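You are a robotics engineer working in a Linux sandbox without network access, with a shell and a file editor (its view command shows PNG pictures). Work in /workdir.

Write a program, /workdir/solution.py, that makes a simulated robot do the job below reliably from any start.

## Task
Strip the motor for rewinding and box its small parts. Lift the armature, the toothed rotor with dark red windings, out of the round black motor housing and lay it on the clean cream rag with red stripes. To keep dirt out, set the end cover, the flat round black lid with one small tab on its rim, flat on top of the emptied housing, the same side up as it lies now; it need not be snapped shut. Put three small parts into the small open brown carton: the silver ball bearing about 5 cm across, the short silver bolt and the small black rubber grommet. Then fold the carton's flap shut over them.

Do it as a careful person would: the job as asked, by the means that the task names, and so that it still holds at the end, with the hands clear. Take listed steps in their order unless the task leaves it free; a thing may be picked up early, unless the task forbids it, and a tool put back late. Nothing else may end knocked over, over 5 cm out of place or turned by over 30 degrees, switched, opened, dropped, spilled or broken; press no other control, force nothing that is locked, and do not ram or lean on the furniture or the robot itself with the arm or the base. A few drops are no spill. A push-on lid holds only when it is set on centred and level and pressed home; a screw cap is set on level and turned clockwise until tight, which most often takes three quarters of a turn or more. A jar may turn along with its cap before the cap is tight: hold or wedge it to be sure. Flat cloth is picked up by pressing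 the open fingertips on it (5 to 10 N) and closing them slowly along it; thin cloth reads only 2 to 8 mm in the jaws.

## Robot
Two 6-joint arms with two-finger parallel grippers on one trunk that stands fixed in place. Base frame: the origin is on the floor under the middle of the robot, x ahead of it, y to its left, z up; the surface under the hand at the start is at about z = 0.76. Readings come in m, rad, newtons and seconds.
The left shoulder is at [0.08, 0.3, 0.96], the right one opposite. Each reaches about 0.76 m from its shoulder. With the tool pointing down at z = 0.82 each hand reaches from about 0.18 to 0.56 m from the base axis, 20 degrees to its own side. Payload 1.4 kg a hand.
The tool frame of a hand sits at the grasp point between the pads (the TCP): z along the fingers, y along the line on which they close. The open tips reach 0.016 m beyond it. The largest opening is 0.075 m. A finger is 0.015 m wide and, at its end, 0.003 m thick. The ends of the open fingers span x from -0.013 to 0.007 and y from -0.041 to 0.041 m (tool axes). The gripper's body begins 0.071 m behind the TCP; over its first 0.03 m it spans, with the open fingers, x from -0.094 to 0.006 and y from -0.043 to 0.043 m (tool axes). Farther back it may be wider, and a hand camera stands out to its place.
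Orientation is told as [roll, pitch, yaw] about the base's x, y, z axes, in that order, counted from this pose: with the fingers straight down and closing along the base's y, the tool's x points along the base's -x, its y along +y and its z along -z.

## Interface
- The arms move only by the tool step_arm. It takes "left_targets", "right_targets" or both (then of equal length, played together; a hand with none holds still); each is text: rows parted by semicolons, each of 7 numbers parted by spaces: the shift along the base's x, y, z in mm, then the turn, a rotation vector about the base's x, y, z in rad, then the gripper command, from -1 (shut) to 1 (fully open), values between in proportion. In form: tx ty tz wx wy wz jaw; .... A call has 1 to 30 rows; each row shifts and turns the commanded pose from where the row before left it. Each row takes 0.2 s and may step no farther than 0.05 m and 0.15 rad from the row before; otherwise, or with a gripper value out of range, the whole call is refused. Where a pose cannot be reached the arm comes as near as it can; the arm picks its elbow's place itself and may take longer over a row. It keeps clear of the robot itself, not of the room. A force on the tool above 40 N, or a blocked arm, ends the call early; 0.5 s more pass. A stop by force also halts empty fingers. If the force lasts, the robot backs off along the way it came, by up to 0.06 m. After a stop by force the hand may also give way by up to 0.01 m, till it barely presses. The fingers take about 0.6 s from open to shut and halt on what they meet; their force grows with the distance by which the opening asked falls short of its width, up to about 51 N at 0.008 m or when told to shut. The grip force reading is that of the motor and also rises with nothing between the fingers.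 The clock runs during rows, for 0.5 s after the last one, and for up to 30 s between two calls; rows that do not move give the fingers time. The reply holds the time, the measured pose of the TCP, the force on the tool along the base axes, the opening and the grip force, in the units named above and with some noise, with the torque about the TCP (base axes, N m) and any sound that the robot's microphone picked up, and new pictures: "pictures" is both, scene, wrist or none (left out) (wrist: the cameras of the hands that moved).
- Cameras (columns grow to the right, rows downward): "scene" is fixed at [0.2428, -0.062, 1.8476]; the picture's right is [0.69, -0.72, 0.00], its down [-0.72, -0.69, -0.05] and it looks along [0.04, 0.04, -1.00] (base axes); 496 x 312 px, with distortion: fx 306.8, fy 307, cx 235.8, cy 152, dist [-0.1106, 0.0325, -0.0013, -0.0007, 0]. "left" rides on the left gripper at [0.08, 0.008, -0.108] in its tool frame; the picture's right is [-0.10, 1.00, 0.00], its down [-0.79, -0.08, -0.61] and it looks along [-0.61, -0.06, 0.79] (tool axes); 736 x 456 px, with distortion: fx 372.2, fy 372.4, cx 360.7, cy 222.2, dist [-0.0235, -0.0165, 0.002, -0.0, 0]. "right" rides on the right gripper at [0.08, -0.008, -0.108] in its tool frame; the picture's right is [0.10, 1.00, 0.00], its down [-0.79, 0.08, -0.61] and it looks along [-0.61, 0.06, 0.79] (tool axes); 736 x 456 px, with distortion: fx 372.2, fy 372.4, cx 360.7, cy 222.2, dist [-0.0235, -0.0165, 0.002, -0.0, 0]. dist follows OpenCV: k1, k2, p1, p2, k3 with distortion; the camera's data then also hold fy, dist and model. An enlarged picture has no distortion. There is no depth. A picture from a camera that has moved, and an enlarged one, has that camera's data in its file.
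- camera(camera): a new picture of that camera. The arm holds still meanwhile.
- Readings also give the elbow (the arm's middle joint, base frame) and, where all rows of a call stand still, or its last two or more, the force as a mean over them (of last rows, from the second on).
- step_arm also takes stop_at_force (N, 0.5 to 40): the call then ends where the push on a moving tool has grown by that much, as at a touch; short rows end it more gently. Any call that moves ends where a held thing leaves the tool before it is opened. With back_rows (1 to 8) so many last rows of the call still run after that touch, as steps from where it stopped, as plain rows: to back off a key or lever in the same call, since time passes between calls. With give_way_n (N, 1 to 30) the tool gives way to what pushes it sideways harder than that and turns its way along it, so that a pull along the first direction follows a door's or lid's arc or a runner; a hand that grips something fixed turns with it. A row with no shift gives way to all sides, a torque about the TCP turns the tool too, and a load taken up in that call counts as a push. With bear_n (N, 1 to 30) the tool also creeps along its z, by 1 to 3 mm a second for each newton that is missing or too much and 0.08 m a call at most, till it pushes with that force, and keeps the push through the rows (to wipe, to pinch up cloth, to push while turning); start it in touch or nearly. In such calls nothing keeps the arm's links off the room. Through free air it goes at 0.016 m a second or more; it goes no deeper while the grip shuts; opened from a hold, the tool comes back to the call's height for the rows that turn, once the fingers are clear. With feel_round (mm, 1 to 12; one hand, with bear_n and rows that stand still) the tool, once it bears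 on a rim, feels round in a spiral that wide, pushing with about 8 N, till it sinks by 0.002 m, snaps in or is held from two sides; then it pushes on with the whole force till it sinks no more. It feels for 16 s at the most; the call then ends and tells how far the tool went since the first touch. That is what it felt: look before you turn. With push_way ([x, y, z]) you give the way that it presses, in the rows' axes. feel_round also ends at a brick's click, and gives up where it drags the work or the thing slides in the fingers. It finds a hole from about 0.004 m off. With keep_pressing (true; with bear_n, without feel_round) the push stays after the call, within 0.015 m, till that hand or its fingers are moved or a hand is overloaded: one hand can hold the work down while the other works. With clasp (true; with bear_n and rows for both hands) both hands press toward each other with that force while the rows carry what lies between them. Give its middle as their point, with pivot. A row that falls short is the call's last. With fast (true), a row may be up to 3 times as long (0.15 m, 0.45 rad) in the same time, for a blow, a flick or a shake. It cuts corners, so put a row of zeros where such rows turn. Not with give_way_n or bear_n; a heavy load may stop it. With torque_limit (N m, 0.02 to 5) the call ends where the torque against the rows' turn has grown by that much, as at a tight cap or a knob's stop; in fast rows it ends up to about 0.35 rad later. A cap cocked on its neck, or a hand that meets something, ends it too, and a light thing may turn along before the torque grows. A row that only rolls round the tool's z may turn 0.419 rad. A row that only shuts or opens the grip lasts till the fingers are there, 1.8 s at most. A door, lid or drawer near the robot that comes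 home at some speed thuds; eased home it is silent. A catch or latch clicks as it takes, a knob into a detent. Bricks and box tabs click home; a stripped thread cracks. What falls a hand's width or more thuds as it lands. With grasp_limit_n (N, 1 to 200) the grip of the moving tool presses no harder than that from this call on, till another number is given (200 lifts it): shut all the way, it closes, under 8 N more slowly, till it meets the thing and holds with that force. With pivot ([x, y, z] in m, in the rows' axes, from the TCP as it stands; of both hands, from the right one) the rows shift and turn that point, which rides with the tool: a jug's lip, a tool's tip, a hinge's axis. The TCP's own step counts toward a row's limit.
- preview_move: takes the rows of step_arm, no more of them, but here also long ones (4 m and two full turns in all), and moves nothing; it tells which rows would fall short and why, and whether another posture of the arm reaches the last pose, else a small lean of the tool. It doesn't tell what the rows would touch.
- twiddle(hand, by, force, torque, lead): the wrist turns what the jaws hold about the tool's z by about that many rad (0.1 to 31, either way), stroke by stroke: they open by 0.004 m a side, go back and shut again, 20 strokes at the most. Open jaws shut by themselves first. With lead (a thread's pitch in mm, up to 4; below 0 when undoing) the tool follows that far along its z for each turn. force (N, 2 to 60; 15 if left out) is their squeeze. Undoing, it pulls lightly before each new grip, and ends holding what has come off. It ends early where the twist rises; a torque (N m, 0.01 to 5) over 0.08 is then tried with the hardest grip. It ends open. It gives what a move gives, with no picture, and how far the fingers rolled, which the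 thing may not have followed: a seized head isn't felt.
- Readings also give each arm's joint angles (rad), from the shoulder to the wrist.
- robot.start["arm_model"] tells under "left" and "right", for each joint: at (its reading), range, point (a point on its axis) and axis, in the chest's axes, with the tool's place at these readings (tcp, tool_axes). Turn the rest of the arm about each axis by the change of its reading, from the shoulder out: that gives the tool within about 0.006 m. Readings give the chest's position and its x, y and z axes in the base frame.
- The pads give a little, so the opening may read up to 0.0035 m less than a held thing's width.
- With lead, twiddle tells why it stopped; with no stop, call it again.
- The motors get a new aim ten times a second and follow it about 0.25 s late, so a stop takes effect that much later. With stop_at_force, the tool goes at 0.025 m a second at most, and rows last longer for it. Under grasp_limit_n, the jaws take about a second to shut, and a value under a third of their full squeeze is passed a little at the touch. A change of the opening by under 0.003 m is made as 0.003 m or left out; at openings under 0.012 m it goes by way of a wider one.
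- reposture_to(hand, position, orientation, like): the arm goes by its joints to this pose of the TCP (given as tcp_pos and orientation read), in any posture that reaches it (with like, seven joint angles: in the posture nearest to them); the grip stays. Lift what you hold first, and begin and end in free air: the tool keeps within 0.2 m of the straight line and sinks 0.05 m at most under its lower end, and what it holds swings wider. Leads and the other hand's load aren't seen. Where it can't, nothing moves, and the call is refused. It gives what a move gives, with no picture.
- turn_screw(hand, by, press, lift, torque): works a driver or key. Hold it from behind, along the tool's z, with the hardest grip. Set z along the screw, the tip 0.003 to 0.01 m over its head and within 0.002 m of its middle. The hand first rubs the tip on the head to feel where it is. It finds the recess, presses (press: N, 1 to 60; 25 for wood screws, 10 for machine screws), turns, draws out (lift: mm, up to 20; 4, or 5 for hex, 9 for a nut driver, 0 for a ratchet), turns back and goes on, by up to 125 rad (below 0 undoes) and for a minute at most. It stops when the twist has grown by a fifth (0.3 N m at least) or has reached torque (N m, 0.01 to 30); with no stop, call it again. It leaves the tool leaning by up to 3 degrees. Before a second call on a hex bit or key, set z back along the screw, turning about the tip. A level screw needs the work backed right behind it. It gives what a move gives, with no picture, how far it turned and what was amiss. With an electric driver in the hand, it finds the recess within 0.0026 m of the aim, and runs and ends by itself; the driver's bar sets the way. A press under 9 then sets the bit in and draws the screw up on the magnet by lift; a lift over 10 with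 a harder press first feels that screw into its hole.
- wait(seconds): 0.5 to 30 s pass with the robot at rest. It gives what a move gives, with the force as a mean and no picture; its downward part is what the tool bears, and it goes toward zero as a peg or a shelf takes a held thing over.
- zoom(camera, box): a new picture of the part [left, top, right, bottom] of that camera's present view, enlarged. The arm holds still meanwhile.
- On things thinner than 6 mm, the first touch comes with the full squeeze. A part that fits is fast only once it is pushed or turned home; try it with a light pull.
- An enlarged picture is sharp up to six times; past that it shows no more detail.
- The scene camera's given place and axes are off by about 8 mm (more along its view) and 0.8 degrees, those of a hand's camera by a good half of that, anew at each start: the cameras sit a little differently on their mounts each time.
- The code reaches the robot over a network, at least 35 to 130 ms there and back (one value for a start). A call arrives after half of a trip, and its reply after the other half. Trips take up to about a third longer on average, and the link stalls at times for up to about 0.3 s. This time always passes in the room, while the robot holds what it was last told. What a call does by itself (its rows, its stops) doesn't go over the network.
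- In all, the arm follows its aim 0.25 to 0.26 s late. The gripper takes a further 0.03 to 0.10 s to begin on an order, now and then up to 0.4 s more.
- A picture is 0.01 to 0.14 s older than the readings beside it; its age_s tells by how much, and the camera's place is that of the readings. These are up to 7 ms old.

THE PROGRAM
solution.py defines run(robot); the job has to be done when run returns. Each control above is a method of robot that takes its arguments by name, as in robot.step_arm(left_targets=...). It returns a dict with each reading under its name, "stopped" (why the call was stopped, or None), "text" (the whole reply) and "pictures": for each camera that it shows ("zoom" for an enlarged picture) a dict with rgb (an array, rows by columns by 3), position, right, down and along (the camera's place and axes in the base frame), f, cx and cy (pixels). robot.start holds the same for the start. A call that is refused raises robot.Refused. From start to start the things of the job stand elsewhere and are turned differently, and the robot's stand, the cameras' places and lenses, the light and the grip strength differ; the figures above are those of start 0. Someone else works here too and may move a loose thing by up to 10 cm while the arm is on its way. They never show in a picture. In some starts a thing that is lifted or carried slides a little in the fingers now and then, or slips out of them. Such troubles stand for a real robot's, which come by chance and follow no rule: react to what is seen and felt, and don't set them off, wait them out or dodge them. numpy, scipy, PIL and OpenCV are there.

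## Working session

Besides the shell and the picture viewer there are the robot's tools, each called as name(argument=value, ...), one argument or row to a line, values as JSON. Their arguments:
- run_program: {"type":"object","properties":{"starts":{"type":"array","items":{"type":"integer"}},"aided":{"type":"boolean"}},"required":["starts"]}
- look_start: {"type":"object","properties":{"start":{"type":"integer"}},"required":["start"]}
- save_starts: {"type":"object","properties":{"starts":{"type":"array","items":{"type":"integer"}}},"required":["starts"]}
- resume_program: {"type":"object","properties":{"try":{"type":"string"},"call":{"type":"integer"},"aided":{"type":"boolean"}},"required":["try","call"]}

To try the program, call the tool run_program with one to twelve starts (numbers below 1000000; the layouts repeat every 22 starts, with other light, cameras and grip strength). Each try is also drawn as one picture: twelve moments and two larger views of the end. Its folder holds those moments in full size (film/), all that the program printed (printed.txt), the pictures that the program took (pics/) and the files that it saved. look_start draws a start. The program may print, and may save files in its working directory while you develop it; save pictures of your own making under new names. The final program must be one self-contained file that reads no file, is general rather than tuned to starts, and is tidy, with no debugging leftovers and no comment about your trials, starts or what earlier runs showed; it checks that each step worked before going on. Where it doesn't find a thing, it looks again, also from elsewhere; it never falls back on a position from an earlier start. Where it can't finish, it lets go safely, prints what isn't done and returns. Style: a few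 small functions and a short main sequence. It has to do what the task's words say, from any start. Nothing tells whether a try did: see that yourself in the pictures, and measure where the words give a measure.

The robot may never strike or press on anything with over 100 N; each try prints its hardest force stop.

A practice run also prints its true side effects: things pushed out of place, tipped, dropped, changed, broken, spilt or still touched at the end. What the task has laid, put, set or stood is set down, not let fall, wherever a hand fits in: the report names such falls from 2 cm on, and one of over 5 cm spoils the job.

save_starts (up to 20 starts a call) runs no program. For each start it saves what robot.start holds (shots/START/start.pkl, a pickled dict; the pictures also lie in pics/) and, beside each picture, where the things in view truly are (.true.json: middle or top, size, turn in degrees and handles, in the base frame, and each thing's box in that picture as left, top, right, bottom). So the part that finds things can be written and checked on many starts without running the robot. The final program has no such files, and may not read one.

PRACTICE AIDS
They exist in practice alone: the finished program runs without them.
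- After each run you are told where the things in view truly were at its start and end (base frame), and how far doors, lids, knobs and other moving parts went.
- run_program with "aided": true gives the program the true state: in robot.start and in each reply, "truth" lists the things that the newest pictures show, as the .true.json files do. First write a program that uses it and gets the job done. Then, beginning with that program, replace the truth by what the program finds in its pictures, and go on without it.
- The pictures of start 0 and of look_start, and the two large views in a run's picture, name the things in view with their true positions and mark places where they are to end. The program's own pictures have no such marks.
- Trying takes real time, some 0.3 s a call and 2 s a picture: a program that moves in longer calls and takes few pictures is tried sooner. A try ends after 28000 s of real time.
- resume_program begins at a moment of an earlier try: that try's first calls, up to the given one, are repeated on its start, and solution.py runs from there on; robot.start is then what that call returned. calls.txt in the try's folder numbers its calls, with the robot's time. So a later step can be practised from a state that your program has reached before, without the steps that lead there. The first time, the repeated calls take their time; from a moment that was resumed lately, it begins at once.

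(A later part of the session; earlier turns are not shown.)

```bash
cd /workdir && cat src/d_finding.py src/e_planning.py
```

```text
# ---------------------------------------------------------------- finding things

Found = namedtuple("Found", "score place yaw")  # place: the middle of the thing's foot
NOTHING = Found(0.0, np.zeros(3), 0.0)
WORK_MIDDLE, WORK_HALF = np.array([0.44, 0.1, TABLE]), np.array([0.25, 0.52])
HOUSING_HEIGHT, CARTON_HEIGHT = 0.046, 0.115
NEAR = 0.05  # a search narrower than this follows a thing that is known to be there


def within(distance, limit):
    """Soft-edged mask, in millimetres."""
    return np.clip(0.5 + (limit - distance) / 1.5, 0, 1)


def box(u, v, length, width):
    """Distance from a rectangle's outline, below zero inside."""
    return np.maximum(abs(u) - length / 2, abs(v) - width / 2)


def only(where, template):
    return np.where(where, template, np.nan)


def darkness(tint):
    light = tint.mean(2)
    return np.clip((0.62 - light / np.clip(np.percentile(light, 80), 0.55, 1.1)) / 0.3, 0, 1)


def redness(tint):
    return np.clip((tint[..., 0] - tint[..., 1]) / (tint.mean(2) + 0.1), 0, 0.4) / 0.4


def specks(tint):
    light = np.log(tint.mean(2) + 0.1)
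    return np.clip(light - blur(light, 4), -0.1, 0.5) / 0.3


def sparks(tint):
    """Small bright spots on a dark ground."""
    light = np.log(tint.mean(2) + 0.1).astype(np.float32)
    ground = cv2.morphologyEx(light, cv2.MORPH_OPEN, np.ones((9, 9)))
    return np.clip(blur(np.minimum(light - ground, 0.5) * (ground < -0.43), 1) / 0.25, 0, 1)


def grooves(tint):
    """Narrow strips that are darker than what lies on both sides."""
    light = np.log(tint.mean(2) + 0.05).astype(np.float32)
    ground = cv2.morphologyEx(light, cv2.MORPH_CLOSE, cv2.getStructuringElement(cv2.MORPH_ELLIPSE, (11, 11)))
    return np.clip((ground - light) / 0.6, 0, 1)


def warmth(tint):
    return blur((tint[..., 0] - tint[..., 2]) / (tint.mean(2) + 0.1), 1)


def brownness(tint):
    return np.clip(warmth(tint) / 0.2, 0, 1)


def edges(tint):
    slopes = np.gradient(blur(np.log(tint.mean(2) + 0.1), 0.8))
    return np.clip(np.hypot(*slopes) / 0.06, 0, 1)


def glints(tint):
    return blur(edges(tint), 1) * (1 - blur(darkness(tint), 2))


def steel(tint):
    """Colder in colour than what lies around, and not black."""
    shade = np.clip(128 + 400 * warmth(tint), 0, 255).astype(np.uint8)
    return np.clip((cv2.medianBlur(shade, 35).astype(np.float32) - shade - 6) / 26, 0, 1) * within(15, 100 * tint.mean(2))


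def silhouette(u, v, sight, sections):
    """Distance from the outline of a solid; its level sections are given as rise: distance(u, v)."""
    shares = {rise: rise / (sight[2] - rise) for rise in sections}
    return np.min([sections[rise]((u + share * sight[0]) / (1 + share), (v + share * sight[1]) / (1 + share))
                   for rise, share in shares.items()], 0)


def correlate(image, seen, template):
    """Normalised correlation that leaves out what is not in sight, and is low on faint things."""
    def total(values, kernel):
        return cv2.filter2D(values.astype(np.float32), -1, kernel.astype(np.float32), borderType=cv2.BORDER_CONSTANT)
    mask, template, image = np.isfinite(template), np.nan_to_num(template), image * seen
    count = np.maximum(total(seen, mask), 1)
    a, b = total(image, mask) / count, total(seen, template) / count
    own, other = total(image ** 2, mask) / count - a * a, total(seen, template ** 2) / count - b * b
    spread = template[mask].var()
    scores = (total(image, template) / count - a * b) / np.sqrt((own.clip(0) + 0.1 * spread) * other.clip(spread))
    return scores * np.clip(count / mask.sum() / 0.65, 0, 1)


def match(source, middle, half, height, step, size, paint, yaws=(0.0,), count=1):
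    """Best places and turns at which a painted pattern fits what the source sees at this height over the middle."""
    points = grid(middle, np.add(half, size), middle[2], step)
    colours, weights = source.sample(points + UP * height)
    tint, seen = colours / source.wood, weights > 0
    sight = source.pose[:3, 3] - middle - UP * height
    offsets, images, layers = grid((0, 0), size, 0, step) * 1000, {}, []
    for yaw in yaws:
        u, v, _ = np.moveaxis(offsets @ turn(UP * yaw), -1, 0)
        parts = []
        for feature, template in paint(u, v, 1000 * sight @ turn(UP * yaw)):
            if feature not in images:
                images[feature] = feature(tint)
            parts.append(correlate(images[feature], seen, template))
        layers.append(np.mean(parts, 0))
    edge, found = round(size / step), []
    scores, which = (f(layers, 0)[edge:-edge, edge:-edge] for f in (np.max, np.argmax))
    for _ in range(count):
        score, cell = peak(scores)
        i, j = np.unravel_index(scores.argmax(), scores.shape)
        if cell is not None:
            found.append(Found(float(score), points[edge, edge] + step * np.append(cell, 0), yaws[which[i, j]]))
        scores[max(i - edge, 0):i + edge + 1, max(j - edge, 0):j + edge + 1] = -1
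    return found


def best(candidates):
    return max(candidates, key=lambda found: found.score, default=NOTHING)


def dark_cylinders(source, middle, half, radius, height, count):
    def disc(u, v, _):
        return [(darkness, only(np.hypot(u, v) < radius + 11, within(np.hypot(u, v), radius + 2)))]

    def outline(u, v, sight):
        rises = np.linspace(-height / 2, height / 2, 9)
        distance = silhouette(u, v, sight, dict.fromkeys(rises, lambda u, v: np.hypot(u, v) - radius))
        return [(darkness, only((distance < 5) & (distance > -10), within(distance, 0)))]
    return [fine for rough in match(source, middle, np.add(half, 0.006), height / 2000, 0.002, radius / 1000 + 0.012, disc, count=count)
            for fine in match(source, rough.place, 0.014, height / 2000, 0.001, (radius + height / 2 + 8) / 1000, outline)]


def alone(source, found, radius):
    """Mark a small thing down by how much is going on right around it."""
    points = grid(found.place, radius + 0.01, TABLE + 0.005, 0.001)
    colours, weights = source.sample(points)
    ring = (abs(np.linalg.norm((points - found.place)[..., :2], axis=2) - radius) < 0.005) & (blur(weights == 0, 2) < 0.01)
    tint = colours / source.wood
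    unrest = (edges(tint) + brownness(tint) + darkness(tint))[ring].mean() if ring.any() else 1
    return found._replace(score=found.score - 0.4 * max(unrest - 0.2, 0))


def find_armature(source, middle, half):
    def windings(u, v, _):
        r = np.hypot(u, v)
        return [(redness, only((r > 20) & (r < 40), within(r, 31)))]
    return match(source, middle, half, 0.037, 0.001, 0.04, windings, count=2)


def find_housing(source, middle, half):
    return dark_cylinders(source, middle, half, 48, 46, 3)


def find_grommet(source, middle, half):
    if np.max(half) < NEAR:
        return dark_cylinders(source, middle, half, 12, 22, 1)
    return [alone(source, found, 0.026) for found in dark_cylinders(source, middle, half, 12, 22, 8)]


def find_bearing(source, middle, half):
    def seal(u, v, _):
        r = np.hypot(u, v)
        return [(grooves, only((r > 11) & (r < 26), within(abs(r - 18.2), 3)))]
    return match(source, middle, half, 0.015, 0.001, 0.027, seal, count=3)


def cover_tops(source, middle, half, yaws, radius=35.7):
    def screws(u, v, _):
        off = np.hypot(np.maximum(abs(u), abs(v)) - radius, np.minimum(abs(u), abs(v)))
        return [(sparks, only(off < 7, within(off, 2)))]
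    return match(source, middle, half, 0.0285, 0.0007, 0.044, screws, yaws)


def find_cover(source, middle, half):
    """The cover's axis by its four screws, with the yaw toward its tab."""
    def tab(u, v, _):
        outline, eyelet = box(u - 60, v, 24, 21), np.hypot(u - 60, v)
        return [(darkness, only((np.hypot(u, v) > 58) & (outline < 8), within(outline, 0))),
                (sparks, only(eyelet < 8, within(abs(eyelet - 4.2), 1)))]
    return [Found(min(disc.score + 0.1, top.score, side.score + 0.2), top.place, side.yaw)
            for disc in dark_cylinders(source, middle, half, 47, 29, 4)
            for top in cover_tops(source, disc.place, 0.012, turns(1.5, 90))
            for side in match(source, top.place, 0.007, 0.016, 0.001, 0.082, tab, turns(90, about=top.yaw))]


def find_bolt(source, middle, half):
    """The yaw runs from the head to the tip."""
    def blob(u, v, _):
        r = np.hypot(u, v)
        return [(feature, only((r < 6) | (abs(r - 15) < 4), within(r, 8))) for feature in (steel, glints)]

    def section(head, shank):
        return lambda u, v: np.minimum(box(u + 6.8, v, 4.4, head), box(u - 2, v, 14, shank))

    def shape(u, v, sight):
        outline = silhouette(u, v, sight, {-3: section(6, 2), -2: section(9, 6), 0: section(11, 6),
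                                           2: section(9, 2), 4: section(5, -9)})
        return [(steel, only(outline < 6, within(outline, 0)))]
    if np.max(half) < NEAR:
        return match(source, middle, half, 0.005, 0.0006, 0.021, shape, turns(7.5))
    return [alone(source, fine._replace(score=min(fine.score, rough.score + 0.1)), 0.024)
            for rough in match(source, middle, half, 0.005, 0.001, 0.02, blob, count=10)
            for fine in find_bolt(source, rough.place, 0.01)]


def find_rag(source, middle, half):
    def stripes(u, v, _):
        return [(redness, only((abs(abs(v) - 70) < 22) & (abs(u) < 115), within(box(u, abs(v) - 70, 187, 12), 0)))]
    return match(source, middle, half, 0.002, 0.003, 0.15, stripes, turns(5, 180))


def carton_fits(source, middle, half, yaws, fold):
    """The carton near a place, with its flap to the left of the yaw and folded up by this angle."""
    def shape(u, v, sight):
        slant, length = np.sin(fold) * sight[0] / sight[2], np.cos(fold) - np.sin(fold) * sight[1] / sight[2] + 1e-6
        rim = box(u, v, 107, 82)
        flap = box(u + slant * np.clip((v - 42) / length, 0, 49), v - 42 - 24.5 * length, 101, 49 * abs(length))
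        return [(specks, only((rim > -8) & (rim < 1.5), within(abs(rim), 1.7))),
                (brownness, only((rim < 0) | (flap < 0), within(rim, 0) * within(-flap, 0))),
                (edges, only((flap < 5) & (flap > -14) & (abs(v - 42) > 6 * abs(length)), within(abs(flap), 2)))]
    return [best([rough, *match(source, rough.place, 0.006, CARTON_HEIGHT, 0.001, 0.11, shape, turns(0.5, 7, rough.yaw))])
            for rough in match(source, middle, half, CARTON_HEIGHT, 0.002, 0.11, shape, yaws)]


def find_carton(source, middle, half):
    def blob(u, v, _):
        return [(brownness, only(np.hypot(u, v) < 100, within(np.hypot(u, v), 55)))]
    if np.max(half) < NEAR:
        return carton_fits(source, middle, half, turns(5), 0.2)
    return [found for spot in match(source, middle, half, CARTON_HEIGHT, 0.005, 0.1, blob, count=3)
            for found in carton_fits(source, spot.place, 0.045, turns(5), 0.2)]


def find_clutter(mosaic, views):
    """Points of the dark things that stand on the table: what nearly every picture shows as dark."""
    level = grid(BENCH_MIDDLE, BENCH_HALF, TABLE, 0.005)
    heights, rises = np.zeros(level.shape[:2], np.float32), np.arange(0.01, 0.16, 0.01)
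    for rise in rises:
        seen, bright = 0, 0
        for source in [mosaic, *views]:
            colours, weights = source.sample(level + UP * rise)
            seen, bright = seen + (weights > 0), bright + (weights > 0) * ((colours / source.wood).mean(2) > 0.52)
        heights[(seen >= 3) & (bright <= 0.2 * seen) & (heights > rise - 0.025)] = rise
    heights = cv2.medianBlur(heights, 3)
    return np.concatenate([level[heights > rise - 0.001] + UP * (rise - lower) for rise in rises for lower in (0, 0.005)])


def front_edge(mosaic):
    """How far ahead the table begins."""
    points = grid([0.28, 0.1], [0.12, 0.35], TABLE, 0.003)
    colours, weights = mosaic.sample(points)
    bright = ((colours / mosaic.wood).mean(2) > 0.75).sum(1) > 0.3 * (weights > 0).sum(1)
    return points[~bright, 0, 0].max(initial=0.16)

# ---------------------------------------------------------------- the things and how to hold them

def pinch(rotation, place, opening, height):
    """Tool pose with the pads round this place and the fingertips' lowest corner at this height over it."""
    corners = [[x, y * opening / 2, 0.016] for x in (-0.004, 0.007) for y in (-1, 1)]
    pose = frame(rotation, place - 0.011 * rotation[:, 2])
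    return shifted(pose, UP * (place[2] + height - apply(pose, corners)[:, 2].min()))


def armature_grasps(thing, opening):
    """By the commutator."""
    return [(tilt, pinch(attitude(yaw, tilt), thing.place, opening, 0.045)) for yaw, tilt in product(turns(20), (0, 0.15, 0.3))]


def cover_grasps(thing, opening):
    """By the tab, with the fingers' straight edges or their fins toward the cover."""
    ways = [(0, tilt, max(0.063, 0.056 + 0.02 * np.tan(tilt))) for tilt in (0, 0.2, 0.35, 0.5, 0.6)]
    ways += [(np.pi, tilt, max(0.064, 0.073 - 0.02 * tilt)) for tilt in (0.3, 0.45, 0.6)]
    return [(tilt ** 2, pinch(attitude(thing.yaw + flip, tilt), thing.place + radius * heading(thing.yaw), opening, 0.004))
            for flip, tilt, radius in ways]


def bearing_grasps(thing, opening):
    """By the wall, with one finger in the bore."""
    rotations = [(tilt, attitude(yaw, tilt)) for yaw, tilt in product(turns(20), (0, 0.2, 0.4, 0.55))]
    return [(tilt ** 2, pinch(rotation, thing.place + side * 0.019 * rotation[:, 1], opening, 0.004))
            for (tilt, rotation), side in product(rotations, (-1, 1))]


def bolt_grasps(thing, opening):
    """Across the head and the top of the shank."""
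    head = thing.place - 0.002 * heading(thing.yaw)
    return [(tilt ** 2 + 2 * abs(skew) + 2 * abs(bank), pinch(attitude(thing.yaw + flip + skew, tilt, bank), head, opening, 0.001))
            for flip, skew, tilt, bank in product((0, np.pi), (0, -0.25, 0.25), (-0.2, 0, 0.2, 0.35, 0.5), (0, -0.2, 0.2))]


def grommet_grasps(thing, opening):
    return [(tilt ** 2, pinch(attitude(yaw, tilt), thing.place, opening, 0.009))
            for yaw, tilt in product(turns(20), (0, 0.2, 0.4, 0.55))]


def hollow(solid, inside):
    return solid[~inside(*abs(solid.T[:2])) | (solid[:, 2] == 0)]


CARTON_BODY = hollow(lattice((-55, 55), (-42.5, 42.5), (0, 115)), lambda u, v: (u < 0.054) & (v < 0.041))
OPEN_FLAP = apply(frame(turn([0.2, 0, 0]), [0, 0.0425, CARTON_HEIGHT]), lattice((-50, 50), (0, 49), (0, 0)))

Kind = namedtuple("Kind", "find least shape grasps opening held force", defaults=[None] * 4)
KINDS = {
    "carton": Kind(find_carton, 0.4, np.concatenate([CARTON_BODY, OPEN_FLAP])),
    "rag": Kind(find_rag, 0.35, column(1, 0, 0)),
    "armature": Kind(find_armature, 0.3, np.concatenate([column(40, 0, 45), column(14, 45, 70)]),
                     armature_grasps, 0.05, (0.022, 0.034), 200),
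    "cover": Kind(find_cover, 0.5, np.concatenate([column(47, 0, 29), lattice((47, 72), (-10, 10), (0, 16))]),
                  cover_grasps, 0.036, (0.015, 0.024), 200),
    "housing": Kind(find_housing, 0.55, hollow(column(48, 0, 46), lambda u, v: np.hypot(u, v) < 0.043)),
    "bearing": Kind(find_bearing, 0.68, column(26, 0, 15), bearing_grasps, 0.03, (0.012, 0.023), 200),
    "grommet": Kind(find_grommet, 0.6, column(13, 0, 22), grommet_grasps, 0.044, (0.012, 0.034), 20),
    "bolt": Kind(find_bolt, 0.5, lattice((-10, 10), (-5, 5), (0, 10)), bolt_grasps, 0.028, (0.004, 0.014), 200),
}


def pose_of(thing):
    return frame(turn(UP * thing.yaw), thing.place)


def points_of(name, thing):
    return apply(pose_of(thing), KINDS[name].shape)


# ---------------------------------------------------------------- planning

Way = namedtuple("Way", "cost side poses detail", defaults=[None])


def strain(side, poses):
    """Grows as the joints come near their limits, the arm near the trunk, or the elbow near to straight."""
    joints = np.array([joints_for(side, pose) for pose in poses])
    inward = np.max(-SIDES[side] * joints[:, 0])
    margins = np.append(np.minimum(joints - JOINT_LOW, JOINT_HIGH - joints).min(0), 1.32 - inward)
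    stretch = 2 * max(1.05 - joints[:, 2].min(), 0) ** 2
    return np.inf if margins.min() < 0.02 else np.sum(np.clip(1 - margins / 0.3, 0, 1) ** 2) + stretch


def clearance(room, points):
    return min(room.query(points, distance_upper_bound=0.03)[0].min(), 0.03)


def crowding(room, points, poses):
    """Grows as the hand comes near to things; more than a brush is ruled out."""
    gaps = np.array([room.query(apply(pose, points), distance_upper_bound=0.022)[0] for pose in poses])
    return np.inf if (gaps < 0.0045).sum() > 5 else np.sum(np.clip((0.022 - gaps.min(1)) / 0.015, 0, None) ** 3)


def lead_in(side, pose):
    """From aloft down to a pose, the last of it along the fingers."""
    hover = in_reach(side, back(pose, 0.07))
    top = aloft(side, hover)
    return [top, between(top, hover, 0.5), hover, in_reach(side, back(pose, 0.045)), in_reach(side, back(pose, 0.02))]


def carry_path(grasp, start, target, spin, rise, slant, shares):
    """Poses that lift a held thing, take it level to the target while spinning it, and lower it."""
    held, lifted = frame(position=-start) @ grasp, start - slant * rise * grasp[:3, 2]
    top = max(start[2] + rise, target[2] + 0.02)
    level = [frame(turn(UP * share * spin), np.append((lifted + share * (target - lifted))[:2], top)) @ held for share in shares]
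    return [grasp, *level, frame(turn(UP * spin), target) @ held]


def rise_over(room, name, thing, target):
    """The least lift that takes a thing over all that lies on its way."""
    points = points_of(name, thing)[::5]
    way = [np.append((target - thing.place)[:2], 0) * share for share in np.linspace(0, 1, 12)]
    return next((rise for rise in np.arange(0.025, 0.16, 0.005)
                 if min(clearance(room, points + shift + UP * rise) for shift in way) > 0.02), 0.16)


MOUTH = np.array([0.052, 0.0395])


def way_into(carton, rotation, hand, load):
    """Poses that lower hand and load into the carton, in the middle of its mouth, as deep as there is room."""
    own = turn(-UP * carton.yaw) @ rotation
    points, lowest = np.concatenate([hand, load]) @ own.T, (load @ own.T)[:, 2].min()
    poses, fall = [], np.inf
    for depth in np.arange(0.01, 0.095, 0.005):
        z = CARTON_HEIGHT - depth - lowest
        inside = points[points[:, 2] + z < CARTON_HEIGHT + 0.005, :2]
        low, high = inside.min(0), inside.max(0)
        if (MOUTH - (high - low) / 2).min() < 0.006:
            break
        poses.append(frame(rotation, apply(pose_of(carton), [*-(low + high) / 2, z])))
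        fall = CARTON_HEIGHT - depth
    return fall, [shifted(pose, UP * 0.035) for pose in poses[:1]] + poses


def ways_into(carton, hand, load):
    for flip, skew, tilt, bank in product((0, np.pi), (0, -0.15, 0.15), (0, 0.1, 0.2, 0.3, 0.4, 0.5), (0, -0.1, 0.1, -0.2, 0.2)):
        fall, poses = way_into(carton, attitude(carton.yaw + flip + skew, tilt, bank), hand, load)
        if poses:
            yield Way(20 * max(fall, 0.035) + 0.5 * (abs(skew) + abs(bank)), "right", poses[:1] + poses[:0:-3][::-1])


def flap_path(carton, rotation, along, angles):
    """The shut fingertips go in under the flap, deep enough to pass its edge, and then round its hinge."""
    hinge, slope = np.array([along, 0.0425, CARTON_HEIGHT]), np.arccos(-rotation[2, 2])
    spots = [[0, 0.034, 0.008 - (0.029 + 0.021 * np.cos(slope)) / np.sin(slope)]]
    spots += [0.036 * np.array([0, np.cos(angle), np.sin(angle)]) for angle in angles]
    return [frame(rotation, apply(pose_of(carton), hinge + spot) - 0.016 * rotation[:, 2]) for spot in spots]


def ways_round_flap(carton):
    bearings = turns(22.5, 202.5, np.radians(11.25))
    for side, bearing, slope, roll in product(SIDES, bearings, (0.55, 0.7, 0.85, 1.0), turns(30)):
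        rotation = attitude(carton.yaw - np.pi / 2 + bearing, slope) @ turn(UP * roll)
        along = -0.03 * np.sin(bearing) ** 3
        poses = flap_path(carton, rotation, along, np.radians([0, 45, 90, 135, 172]))
        yield Way(0.3 * abs(bearing) + 2 * (1 - slope) ** 2, side, poses, along)
```

```bash
cd /workdir && for s in 2 9; do echo "=== $s"; cat runs/030_start$s/log.txt | cut -c1-200; done
```

```text
=== 2
[  0    0] == STEP 0 find the things on the table
[ 68   88]    scene carton all ['0.76 (387,-228) 2', '0.40 (605,183) 2']
[ 68   88]    scene rag all ['0.60 (429,416) 0']
[ 68   88]    scene armature all ['0.66 (480,210) 0', '0.34 (652,-5) 0']
[ 68   88]    scene cover all ['0.73 (452,-1) -93']
[ 68   88]    scene housing all ['0.77 (478,209) 0', '0.47 (443,-3) 0']
[ 68   88]    scene bearing all ['0.88 (336,271) 0', '0.43 (458,0) 0']
[ 68   88]    scene grommet all ['0.77 (371,-3) 0', '0.54 (610,55) 0']
[ 68   88]    scene bolt all ['0.80 (306,108) 135', '0.43 (666,86) -22']
[ 86  120] == STEP 1 lay the armature on the rag
[ 87  120] way left cost 0.29 slope 0.15 detail 0.0 joints [-0.19  0.74  1.42  0.85  0.08 -0.53]
[ 87  120] PICK armature
[ 90  134]    left armature 0.58 [ 1 -2] 0
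[ 93  137]    left armature 0.55 [-1  0] 0
[ 96  141] jaws 0 -> 0.0277 54.9 miss [-0.5 -0.1 -1.4] [-0.   0.4  0. ]
[103  150]    ~ armature [480, 230, 797, -90.0, 0, 0] -> [419, 437, 868, -90.0, 1, None]
[109  157] touch True [ 0.5  0.5 -3.8]
[110  159] jaws 0.05 -> 0.0498 0.1 miss [-0.6  0.2 -0.2] [-0.1  0.1  0.1]
[114  165]    ~ armature [419, 437, 868, -90.0, 1, None] -> [421, 439, 793, -90.0, 1, None]
[129  165] == STEP 2 set the cover on the housing
[130  165] way left cost 0.28 slope 0.50 detail 0.0 joints [-0.69  1.02  1.12  0.69 -0.4   0.87]
[130  165] PICK cover
[134  183]    left cover 0.75 [1 1] 1
[136  186]    left cover 0.75 [1 0] 0
[140  193] jaws 0 -> 0.0194 55.1 miss [ 2.4 -0.9  0.9] [-0.2 -0.3 -0.1]
[147  202]    ~ cover [461, 4, 774, -179.0, 0, 0] -> [471, 214, 843, -179.0, 1, None]
[152  207] touch True [-0.5 -1.6  1.8]
[153  208] jaws 0.036 -> 0.0365 0.0 miss [-0.7 -0.6  0.3] [ 0.   0.1 -0.2]
[158  219]    ~ cover [471, 214, 843, -179.0, 1, None] -> [473, 214, 820, -179.0, 0, None]
[174  219] way left cost 0.27 slope 0.50 detail 0.0 joints [-0.27  0.68  1.53  0.8  -0.48  1.29]
[174  219] PICK cover
[178  236]    left cover 0.75 [2 3] 0
[180  240]    left cover 0.74 [ 0 -1] 1
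[184  246] jaws 0 -> 0.0198 55.3 miss [ 0.7  1.1 -2.8] [0.3 0.  0.3]
[191  251]    ~ cover [473, 214, 820, -178.0, 0, 0] -> [474, 216, 846, -179.0, 0, None]
[196  256] touch True [ 2.9 -0.5 -2.1]
[197  258] jaws 0.036 -> 0.0357 0.0 miss [-0.1 -0.1  0.1] [-0.  0. -0.]
[202  268]    ~ cover [474, 216, 846, -179.0, 0, None] -> [477, 215, 820, -178.0, 0, None]
[217  268] == STEP 3 put the bearing, the bolt and the grommet into the carton
[217  268] way NONE
[218  268] way left cost 0.00 slope 0.00 detail 0.0 joints [ 0.02  0.44  2.15  0.55  0.   -0.33]
[218  268] PICK bearing
[221  282]    left bearing 0.88 [ 1 -2] 0
[224  286]    left bearing 0.89 [1 1] 0
[227  290] jaws 0 -> 0.0179 54.7 miss [-0.9 -1.   1.4] [-0.4  0.6  0. ]
[228  290]    ~ bearing [333, 287, 767, 124.0, 0, 0] -> [333, 290, 768, 127.0, 1, None]
[235  300]    ~ bearing [333, 290, 768, 127.0, 1, None] -> [343, -60, 809, 126.0, 3, None]
[240  306] touch True [1.  0.6 0.7]
[241  306]    ~ bearing [343, -60, 809, 126.0, 3, None] -> [343, -61, 769, 126.0, 3, None]
[242  307] jaws 0.03 -> 0.0296 0.1 miss [ 0.5  1.1 -0.4] [0.1 0.1 0.1]
[246  317]    ~ bearing [343, -61, 769, 126.0, 3, None] -> [343, -61, 767, 126.0, 0, None]
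[262  317] way right cost 0.00 slope 0.00 detail None joints [0.74 0.71 1.69 0.74 0.   0.04]
[262  317] PICK bearing
[265  332]    right bearing 0.88 [0 2] 0
[268  336]    right bearing 0.87 [-1  1] 0
[271  340] jaws 0 -> 0.0175 55.3 miss [-0.3 -0.3  5.2] [-0.4 -0.   0.1]
[272  340]    ~ bearing [343, -61, 767, 126.0, 0, 0] -> [343, -58, 769, 126.0, 3, None]
[275  344] way right cost 0.90 slope 0.28 detail None joints [0.16 0.21 1.78 0.92 0.18 0.11]
[277  347]    ~ bearing [343, -58, 769, 126.0, 3, None] -> [359, -221, 927, 91.0, 14, None]
[277  347]    right carton 0.50 [-1  7] 0
[288  360]    ~ bearing [359, -221, 927, 91.0, 14, None] -> [392, -220, 814, 91.0, 15, None]
[289  362] jaws 0.0235 -> 0.0232 0.0 miss [-1.1  1.4 -0.4] [0.5 0.  0.4]
[298  373]    ~ bearing [392, -220, 814, 91.0, 15, None] -> [392, -217, 771, 93.0, 0, None]
[313  373]    boxed? bearing Found(score=0.6655705232068749, place=array([ 0.38, -0.23,  0.76]), yaw=0.0)
[314  373] way right cost 0.02 slope 0.00 detail None joints [0.93 0.95 1.25 0.94 0.   1.72]
[314  373] PICK bolt
[317  390]    right bolt 0.73 [0 3] 0
[320  394]    right bolt 0.68 [0 0] 0
[324  400] jaws 0 -> 0.0091 54.7 miss [-1.7 -1.3 -1. ] [-0.3  0.1  0. ]
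[328  404] way right cost 0.85 slope 0.22 detail None joints [ 0.26  0.26  1.76  0.95 -0.14  0.2 ]
[330  408]    ~ bolt [309, 120, 764, 134.0, 8, 0] -> [355, -220, 933, -177.0, 22, None]
[330  408]    right carton 0.64 [-1 -3] 0
[339  420]    ~ bolt [355, -220, 933, -177.0, 22, None] -> [379, -228, 808, -177.0, 21, None]
[340  421] jaws 0.0151 -> 0.0152 0.1 miss [-1.3 -0.7 -1.9] [0.1 0.3 0. ]
[349  433]    ~ bolt [379, -228, 808, -177.0, 21, None] -> [390, -217, 773, -160.0, 90, None]
[364  433]    boxed? bearing Found(score=0.6609916955177458, place=array([ 0.38, -0.23,  0.76]), yaw=0.0)
[365  433] way right cost 0.00 slope 0.00 detail None joints [0.66 0.82 1.47 0.86 0.   1.36]
[365  433] PICK grommet
[368  452]    right grommet 0.82 [0 3] 0
[371  455]    right grommet 0.90 [0 1] 0
[375  462] jaws 0 -> 0.022 15.8 miss [-1.2  0.4 -2. ] [-0.1  0.1  0.3]
[379  466] way right cost 1.18 slope 0.40 detail None joints [ 0.24  0.05  1.99  0.72 -0.13  0.32]
[381  469]    ~ grommet [380, 10, 771, -148.0, 0, 0] -> [360, -212, 933, -113.0, 23, None]
[381  469]    right carton 0.67 [-2 -3] 0
[389  479]    ~ grommet [360, -212, 933, -113.0, 23, None] -> [409, -221, 831, -112.0, 24, None]
[390  481] jaws 0.027999999999999997 -> 0.0277 0.0 miss [-1.  -0.9 -2.2] [0.1 0.1 0.2]
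[398  492]    ~ grommet [409, -221, 831, -112.0, 24, None] -> [433, -217, 776, -79.0, 90, None]
[413  492]    boxed? bearing Found(score=0.654482386442861, place=array([ 0.38, -0.23,  0.76]), yaw=0.0)
[413  492] == STEP 4 fold the flap shut
[414  492] way left cost 0.05 slope 1.00 detail -0.0 joints [-0.69  0.82  1.65 -0.14 -0.67 -1.04]
[426  538]    ~ flap [396, -151, 881, None, 0, 11.7] -> [400, -200, 879, None, None, 174.1]
[441  538] fold 180.0 0.6910161726025682
[441  538] >> The job is done.
[441  538] >> cpu 143
=== 9
[  0    0] == STEP 0 find the things on the table
[ 68   88]    scene carton all ['0.76 (403,-131) -83', '0.39 (598,204) 5']
[ 68   88]    scene rag all ['0.59 (397,440) 0']
[ 68   88]    scene armature all ['0.67 (464,236) 0', '0.32 (650,27) 0']
[ 68   88]    scene cover all ['0.72 (494,56) 1']
[ 68   88]    scene housing all ['0.77 (462,235) 0', '0.53 (494,56) 0']
[ 68   88]    scene bearing all ['0.87 (283,203) 0', '0.47 (500,59) 0']
[ 68   88]    scene grommet all ['0.87 (293,17) 0', '0.52 (603,87) 0']
[ 68   88]    scene bolt all ['0.73 (354,179) -112', '0.44 (680,140) -157']
[ 86  119] == STEP 1 lay the armature on the rag
[ 87  119] way left cost 0.20 slope 0.00 detail 0.0 joints [-0.06  0.72  1.49  0.94  0.   -1.11]
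[ 87  119] PICK armature
[ 90  133]    left armature 0.69 [1 0] 0
[ 93  136]    left armature 0.65 [ 0 -2] 0
[ 96  140] jaws 0 -> 0.0276 53.8 miss [-0.3  0.  -1.8] [ 0.1 -0.   0.2]
[103  149]    ~ armature [480, 230, 797, -90.0, 0, 0] -> [416, 437, 867, -91.0, 1, None]
[110  157] touch True [ 0.3 -0.9 -5. ]
[111  158] jaws 0.05 -> 0.0497 0.2 miss [-1.1 -0.5 -1. ] [-0.1  0.5 -0.3]
[115  165]    ~ armature [416, 437, 867, -91.0, 1, None] -> [407, 428, 792, -88.0, 21, None]
[131  165] == STEP 2 set the cover on the housing
[132  165] way left cost 0.32 slope 0.50 detail 0.0 joints [-0.49  1.02  1.12  0.56  0.24 -0.46]
[132  165] PICK cover
[135  180]    left cover 0.74 [-4 -2] 0
[137  184]    left cover 0.66 [0 2] 0
[141  190] jaws 0 -> 0.0192 54.5 miss [ 0.4  0.1 -0.2] [ 0.1 -0.2 -0.1]
[147  198]    ~ cover [521, 50, 774, -89.0, 0, 0] -> [492, 230, 843, -89.0, 0, None]
[155  206] touch True [ 1.3 -0.2 -1.2]
[156  207] jaws 0.036 -> 0.0364 0.0 miss [-0.2  0.1  0. ] [-0.1  0.  -0.1]
[160  214]    ~ cover [492, 230, 843, -89.0, 0, None] -> [495, 230, 820, -89.0, 0, None]
[176  214] == STEP 3 put the bearing, the bolt and the grommet into the carton
[177  214] way right cost 0.26 slope 0.40 detail None joints [ 1.11  1.1   0.95  0.71  0.11 -0.27]
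[177  214] PICK bearing
[180  232]    right bearing 0.88 [0 4] 0
[183  235]    right bearing 0.87 [-1 -3] 0
[185  237]    right bearing 0.86 [0 1] 0
[188  241] jaws 0 -> 0.0164 53.9 miss [1.4 1.3 2.1] [ 0.4 -0.  -0.1]
[189  241]    ~ bearing [298, 201, 767, 126.0, 0, 0] -> [302, 202, 768, 122.0, 0, None]
[192  245] way right cost 0.80 slope 0.28 detail None joints [ 0.49  0.31  1.66  0.92  0.11 -1.16]
[194  249]    ~ bearing [302, 202, 768, 122.0, 0, None] -> [414, -182, 924, 136.0, 16, None]
[194  249]    right carton 0.43 [ 6 -1] 2
[205  262]    ~ bearing [414, -182, 924, 136.0, 16, None] -> [411, -156, 808, 136.0, 16, None]
[206  264] jaws 0.022400000000000003 -> 0.0224 0.1 miss [ 0.3 -0.7 -0.7] [-0.  -0.1  0.2]
[216  279]    ~ bearing [411, -156, 808, 136.0, 16, None] -> [412, -157, 771, 136.0, 0, None]
[232  279]    boxed? bearing Found(score=0.6425502690399401, place=array([ 0.4 , -0.15,  0.76]), yaw=0.0)
[233  279] way right cost 0.25 slope 0.50 detail None joints [ 1.01  1.03  1.13  0.49  0.08 -0.15]
[233  279] PICK bolt
[236  296]    right bolt 0.78 [1 2] 0
[239  299]    right bolt 0.77 [-2  2] 0
[243  305] jaws 0 -> 0.008 54.2 miss [1.8 4.2 2.3] [ 0.8 -0.5 -0.1]
[244  305]    ~ bolt [369, 175, 764, -111.0, 8, 0] -> [369, 175, 765, -115.0, 29, None]
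[247  309] way right cost 0.88 slope 0.30 detail None joints [ 0.44  0.38  1.58  1.04  0.27 -1.08]
[249  313]    ~ bolt [369, 175, 765, -115.0, 29, None] -> [409, -189, 934, -94.0, 28, None]
[249  313]    right carton 0.60 [ 0 -1] 0
[257  323]    ~ bolt [409, -189, 934, -94.0, 28, None] -> [413, -157, 806, -94.0, 29, None]
[258  325] jaws 0.014 -> 0.014 0.1 miss [-0.2 -1.  -1.6] [-0.   0.1 -0.1]
[268  340]    ~ bolt [413, -157, 806, -94.0, 29, None] -> [415, -158, 768, -95.0, 48, None]
[285  340] way right cost 0.00 slope 0.00 detail None joints [0.83 0.72 1.64 0.78 0.   1.18]
[285  340] PICK grommet
[288  360]    right grommet 0.82 [-1  2] 0
[291  363]    right grommet 0.75 [ 2 -1] 0
[295  370] jaws 0 -> 0.0227 16.0 miss [ 0.6  0.7 -0.7] [ 0.1 -0.1 -0.1]
[299  374] way right cost 1.19 slope 0.40 detail None joints [ 0.38  0.4   1.53  1.17  0.4  -1.46]
[301  380]    ~ grommet [306, 14, 771, -109.0, 0, 0] -> [421, -180, 935, 16.0, 21, None]
[301  380]    right carton 0.62 [0 0] 0
[308  391]    ~ grommet [421, -180, 935, 16.0, 21, None] -> [406, -137, 832, 16.0, 21, None]
[309  392] jaws 0.028700000000000003 -> 0.0287 0.1 miss [-2.2  0.5 -1.8] [-0.2  0.2  0. ]
[318  407]    ~ grommet [406, -137, 832, 16.0, 21, None] -> [391, -112, 776, 12.0, 90, None]
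[334  407] == STEP 4 fold the flap shut
[335  407] way left cost 0.87 slope 1.00 detail -0.03 joints [-0.49  0.94  1.41  0.07 -0.76 -0.91]
[342  443]    ! heard: thud
[347  452]    ~ flap [478, -133, 881, None, 0, 11.7] -> [429, -138, 876, None, None, 180.0]
[363  452] fold 180.0 0.6180339247684287
[363  452] >> The job is done.
[363  452] >> cpu 121
```

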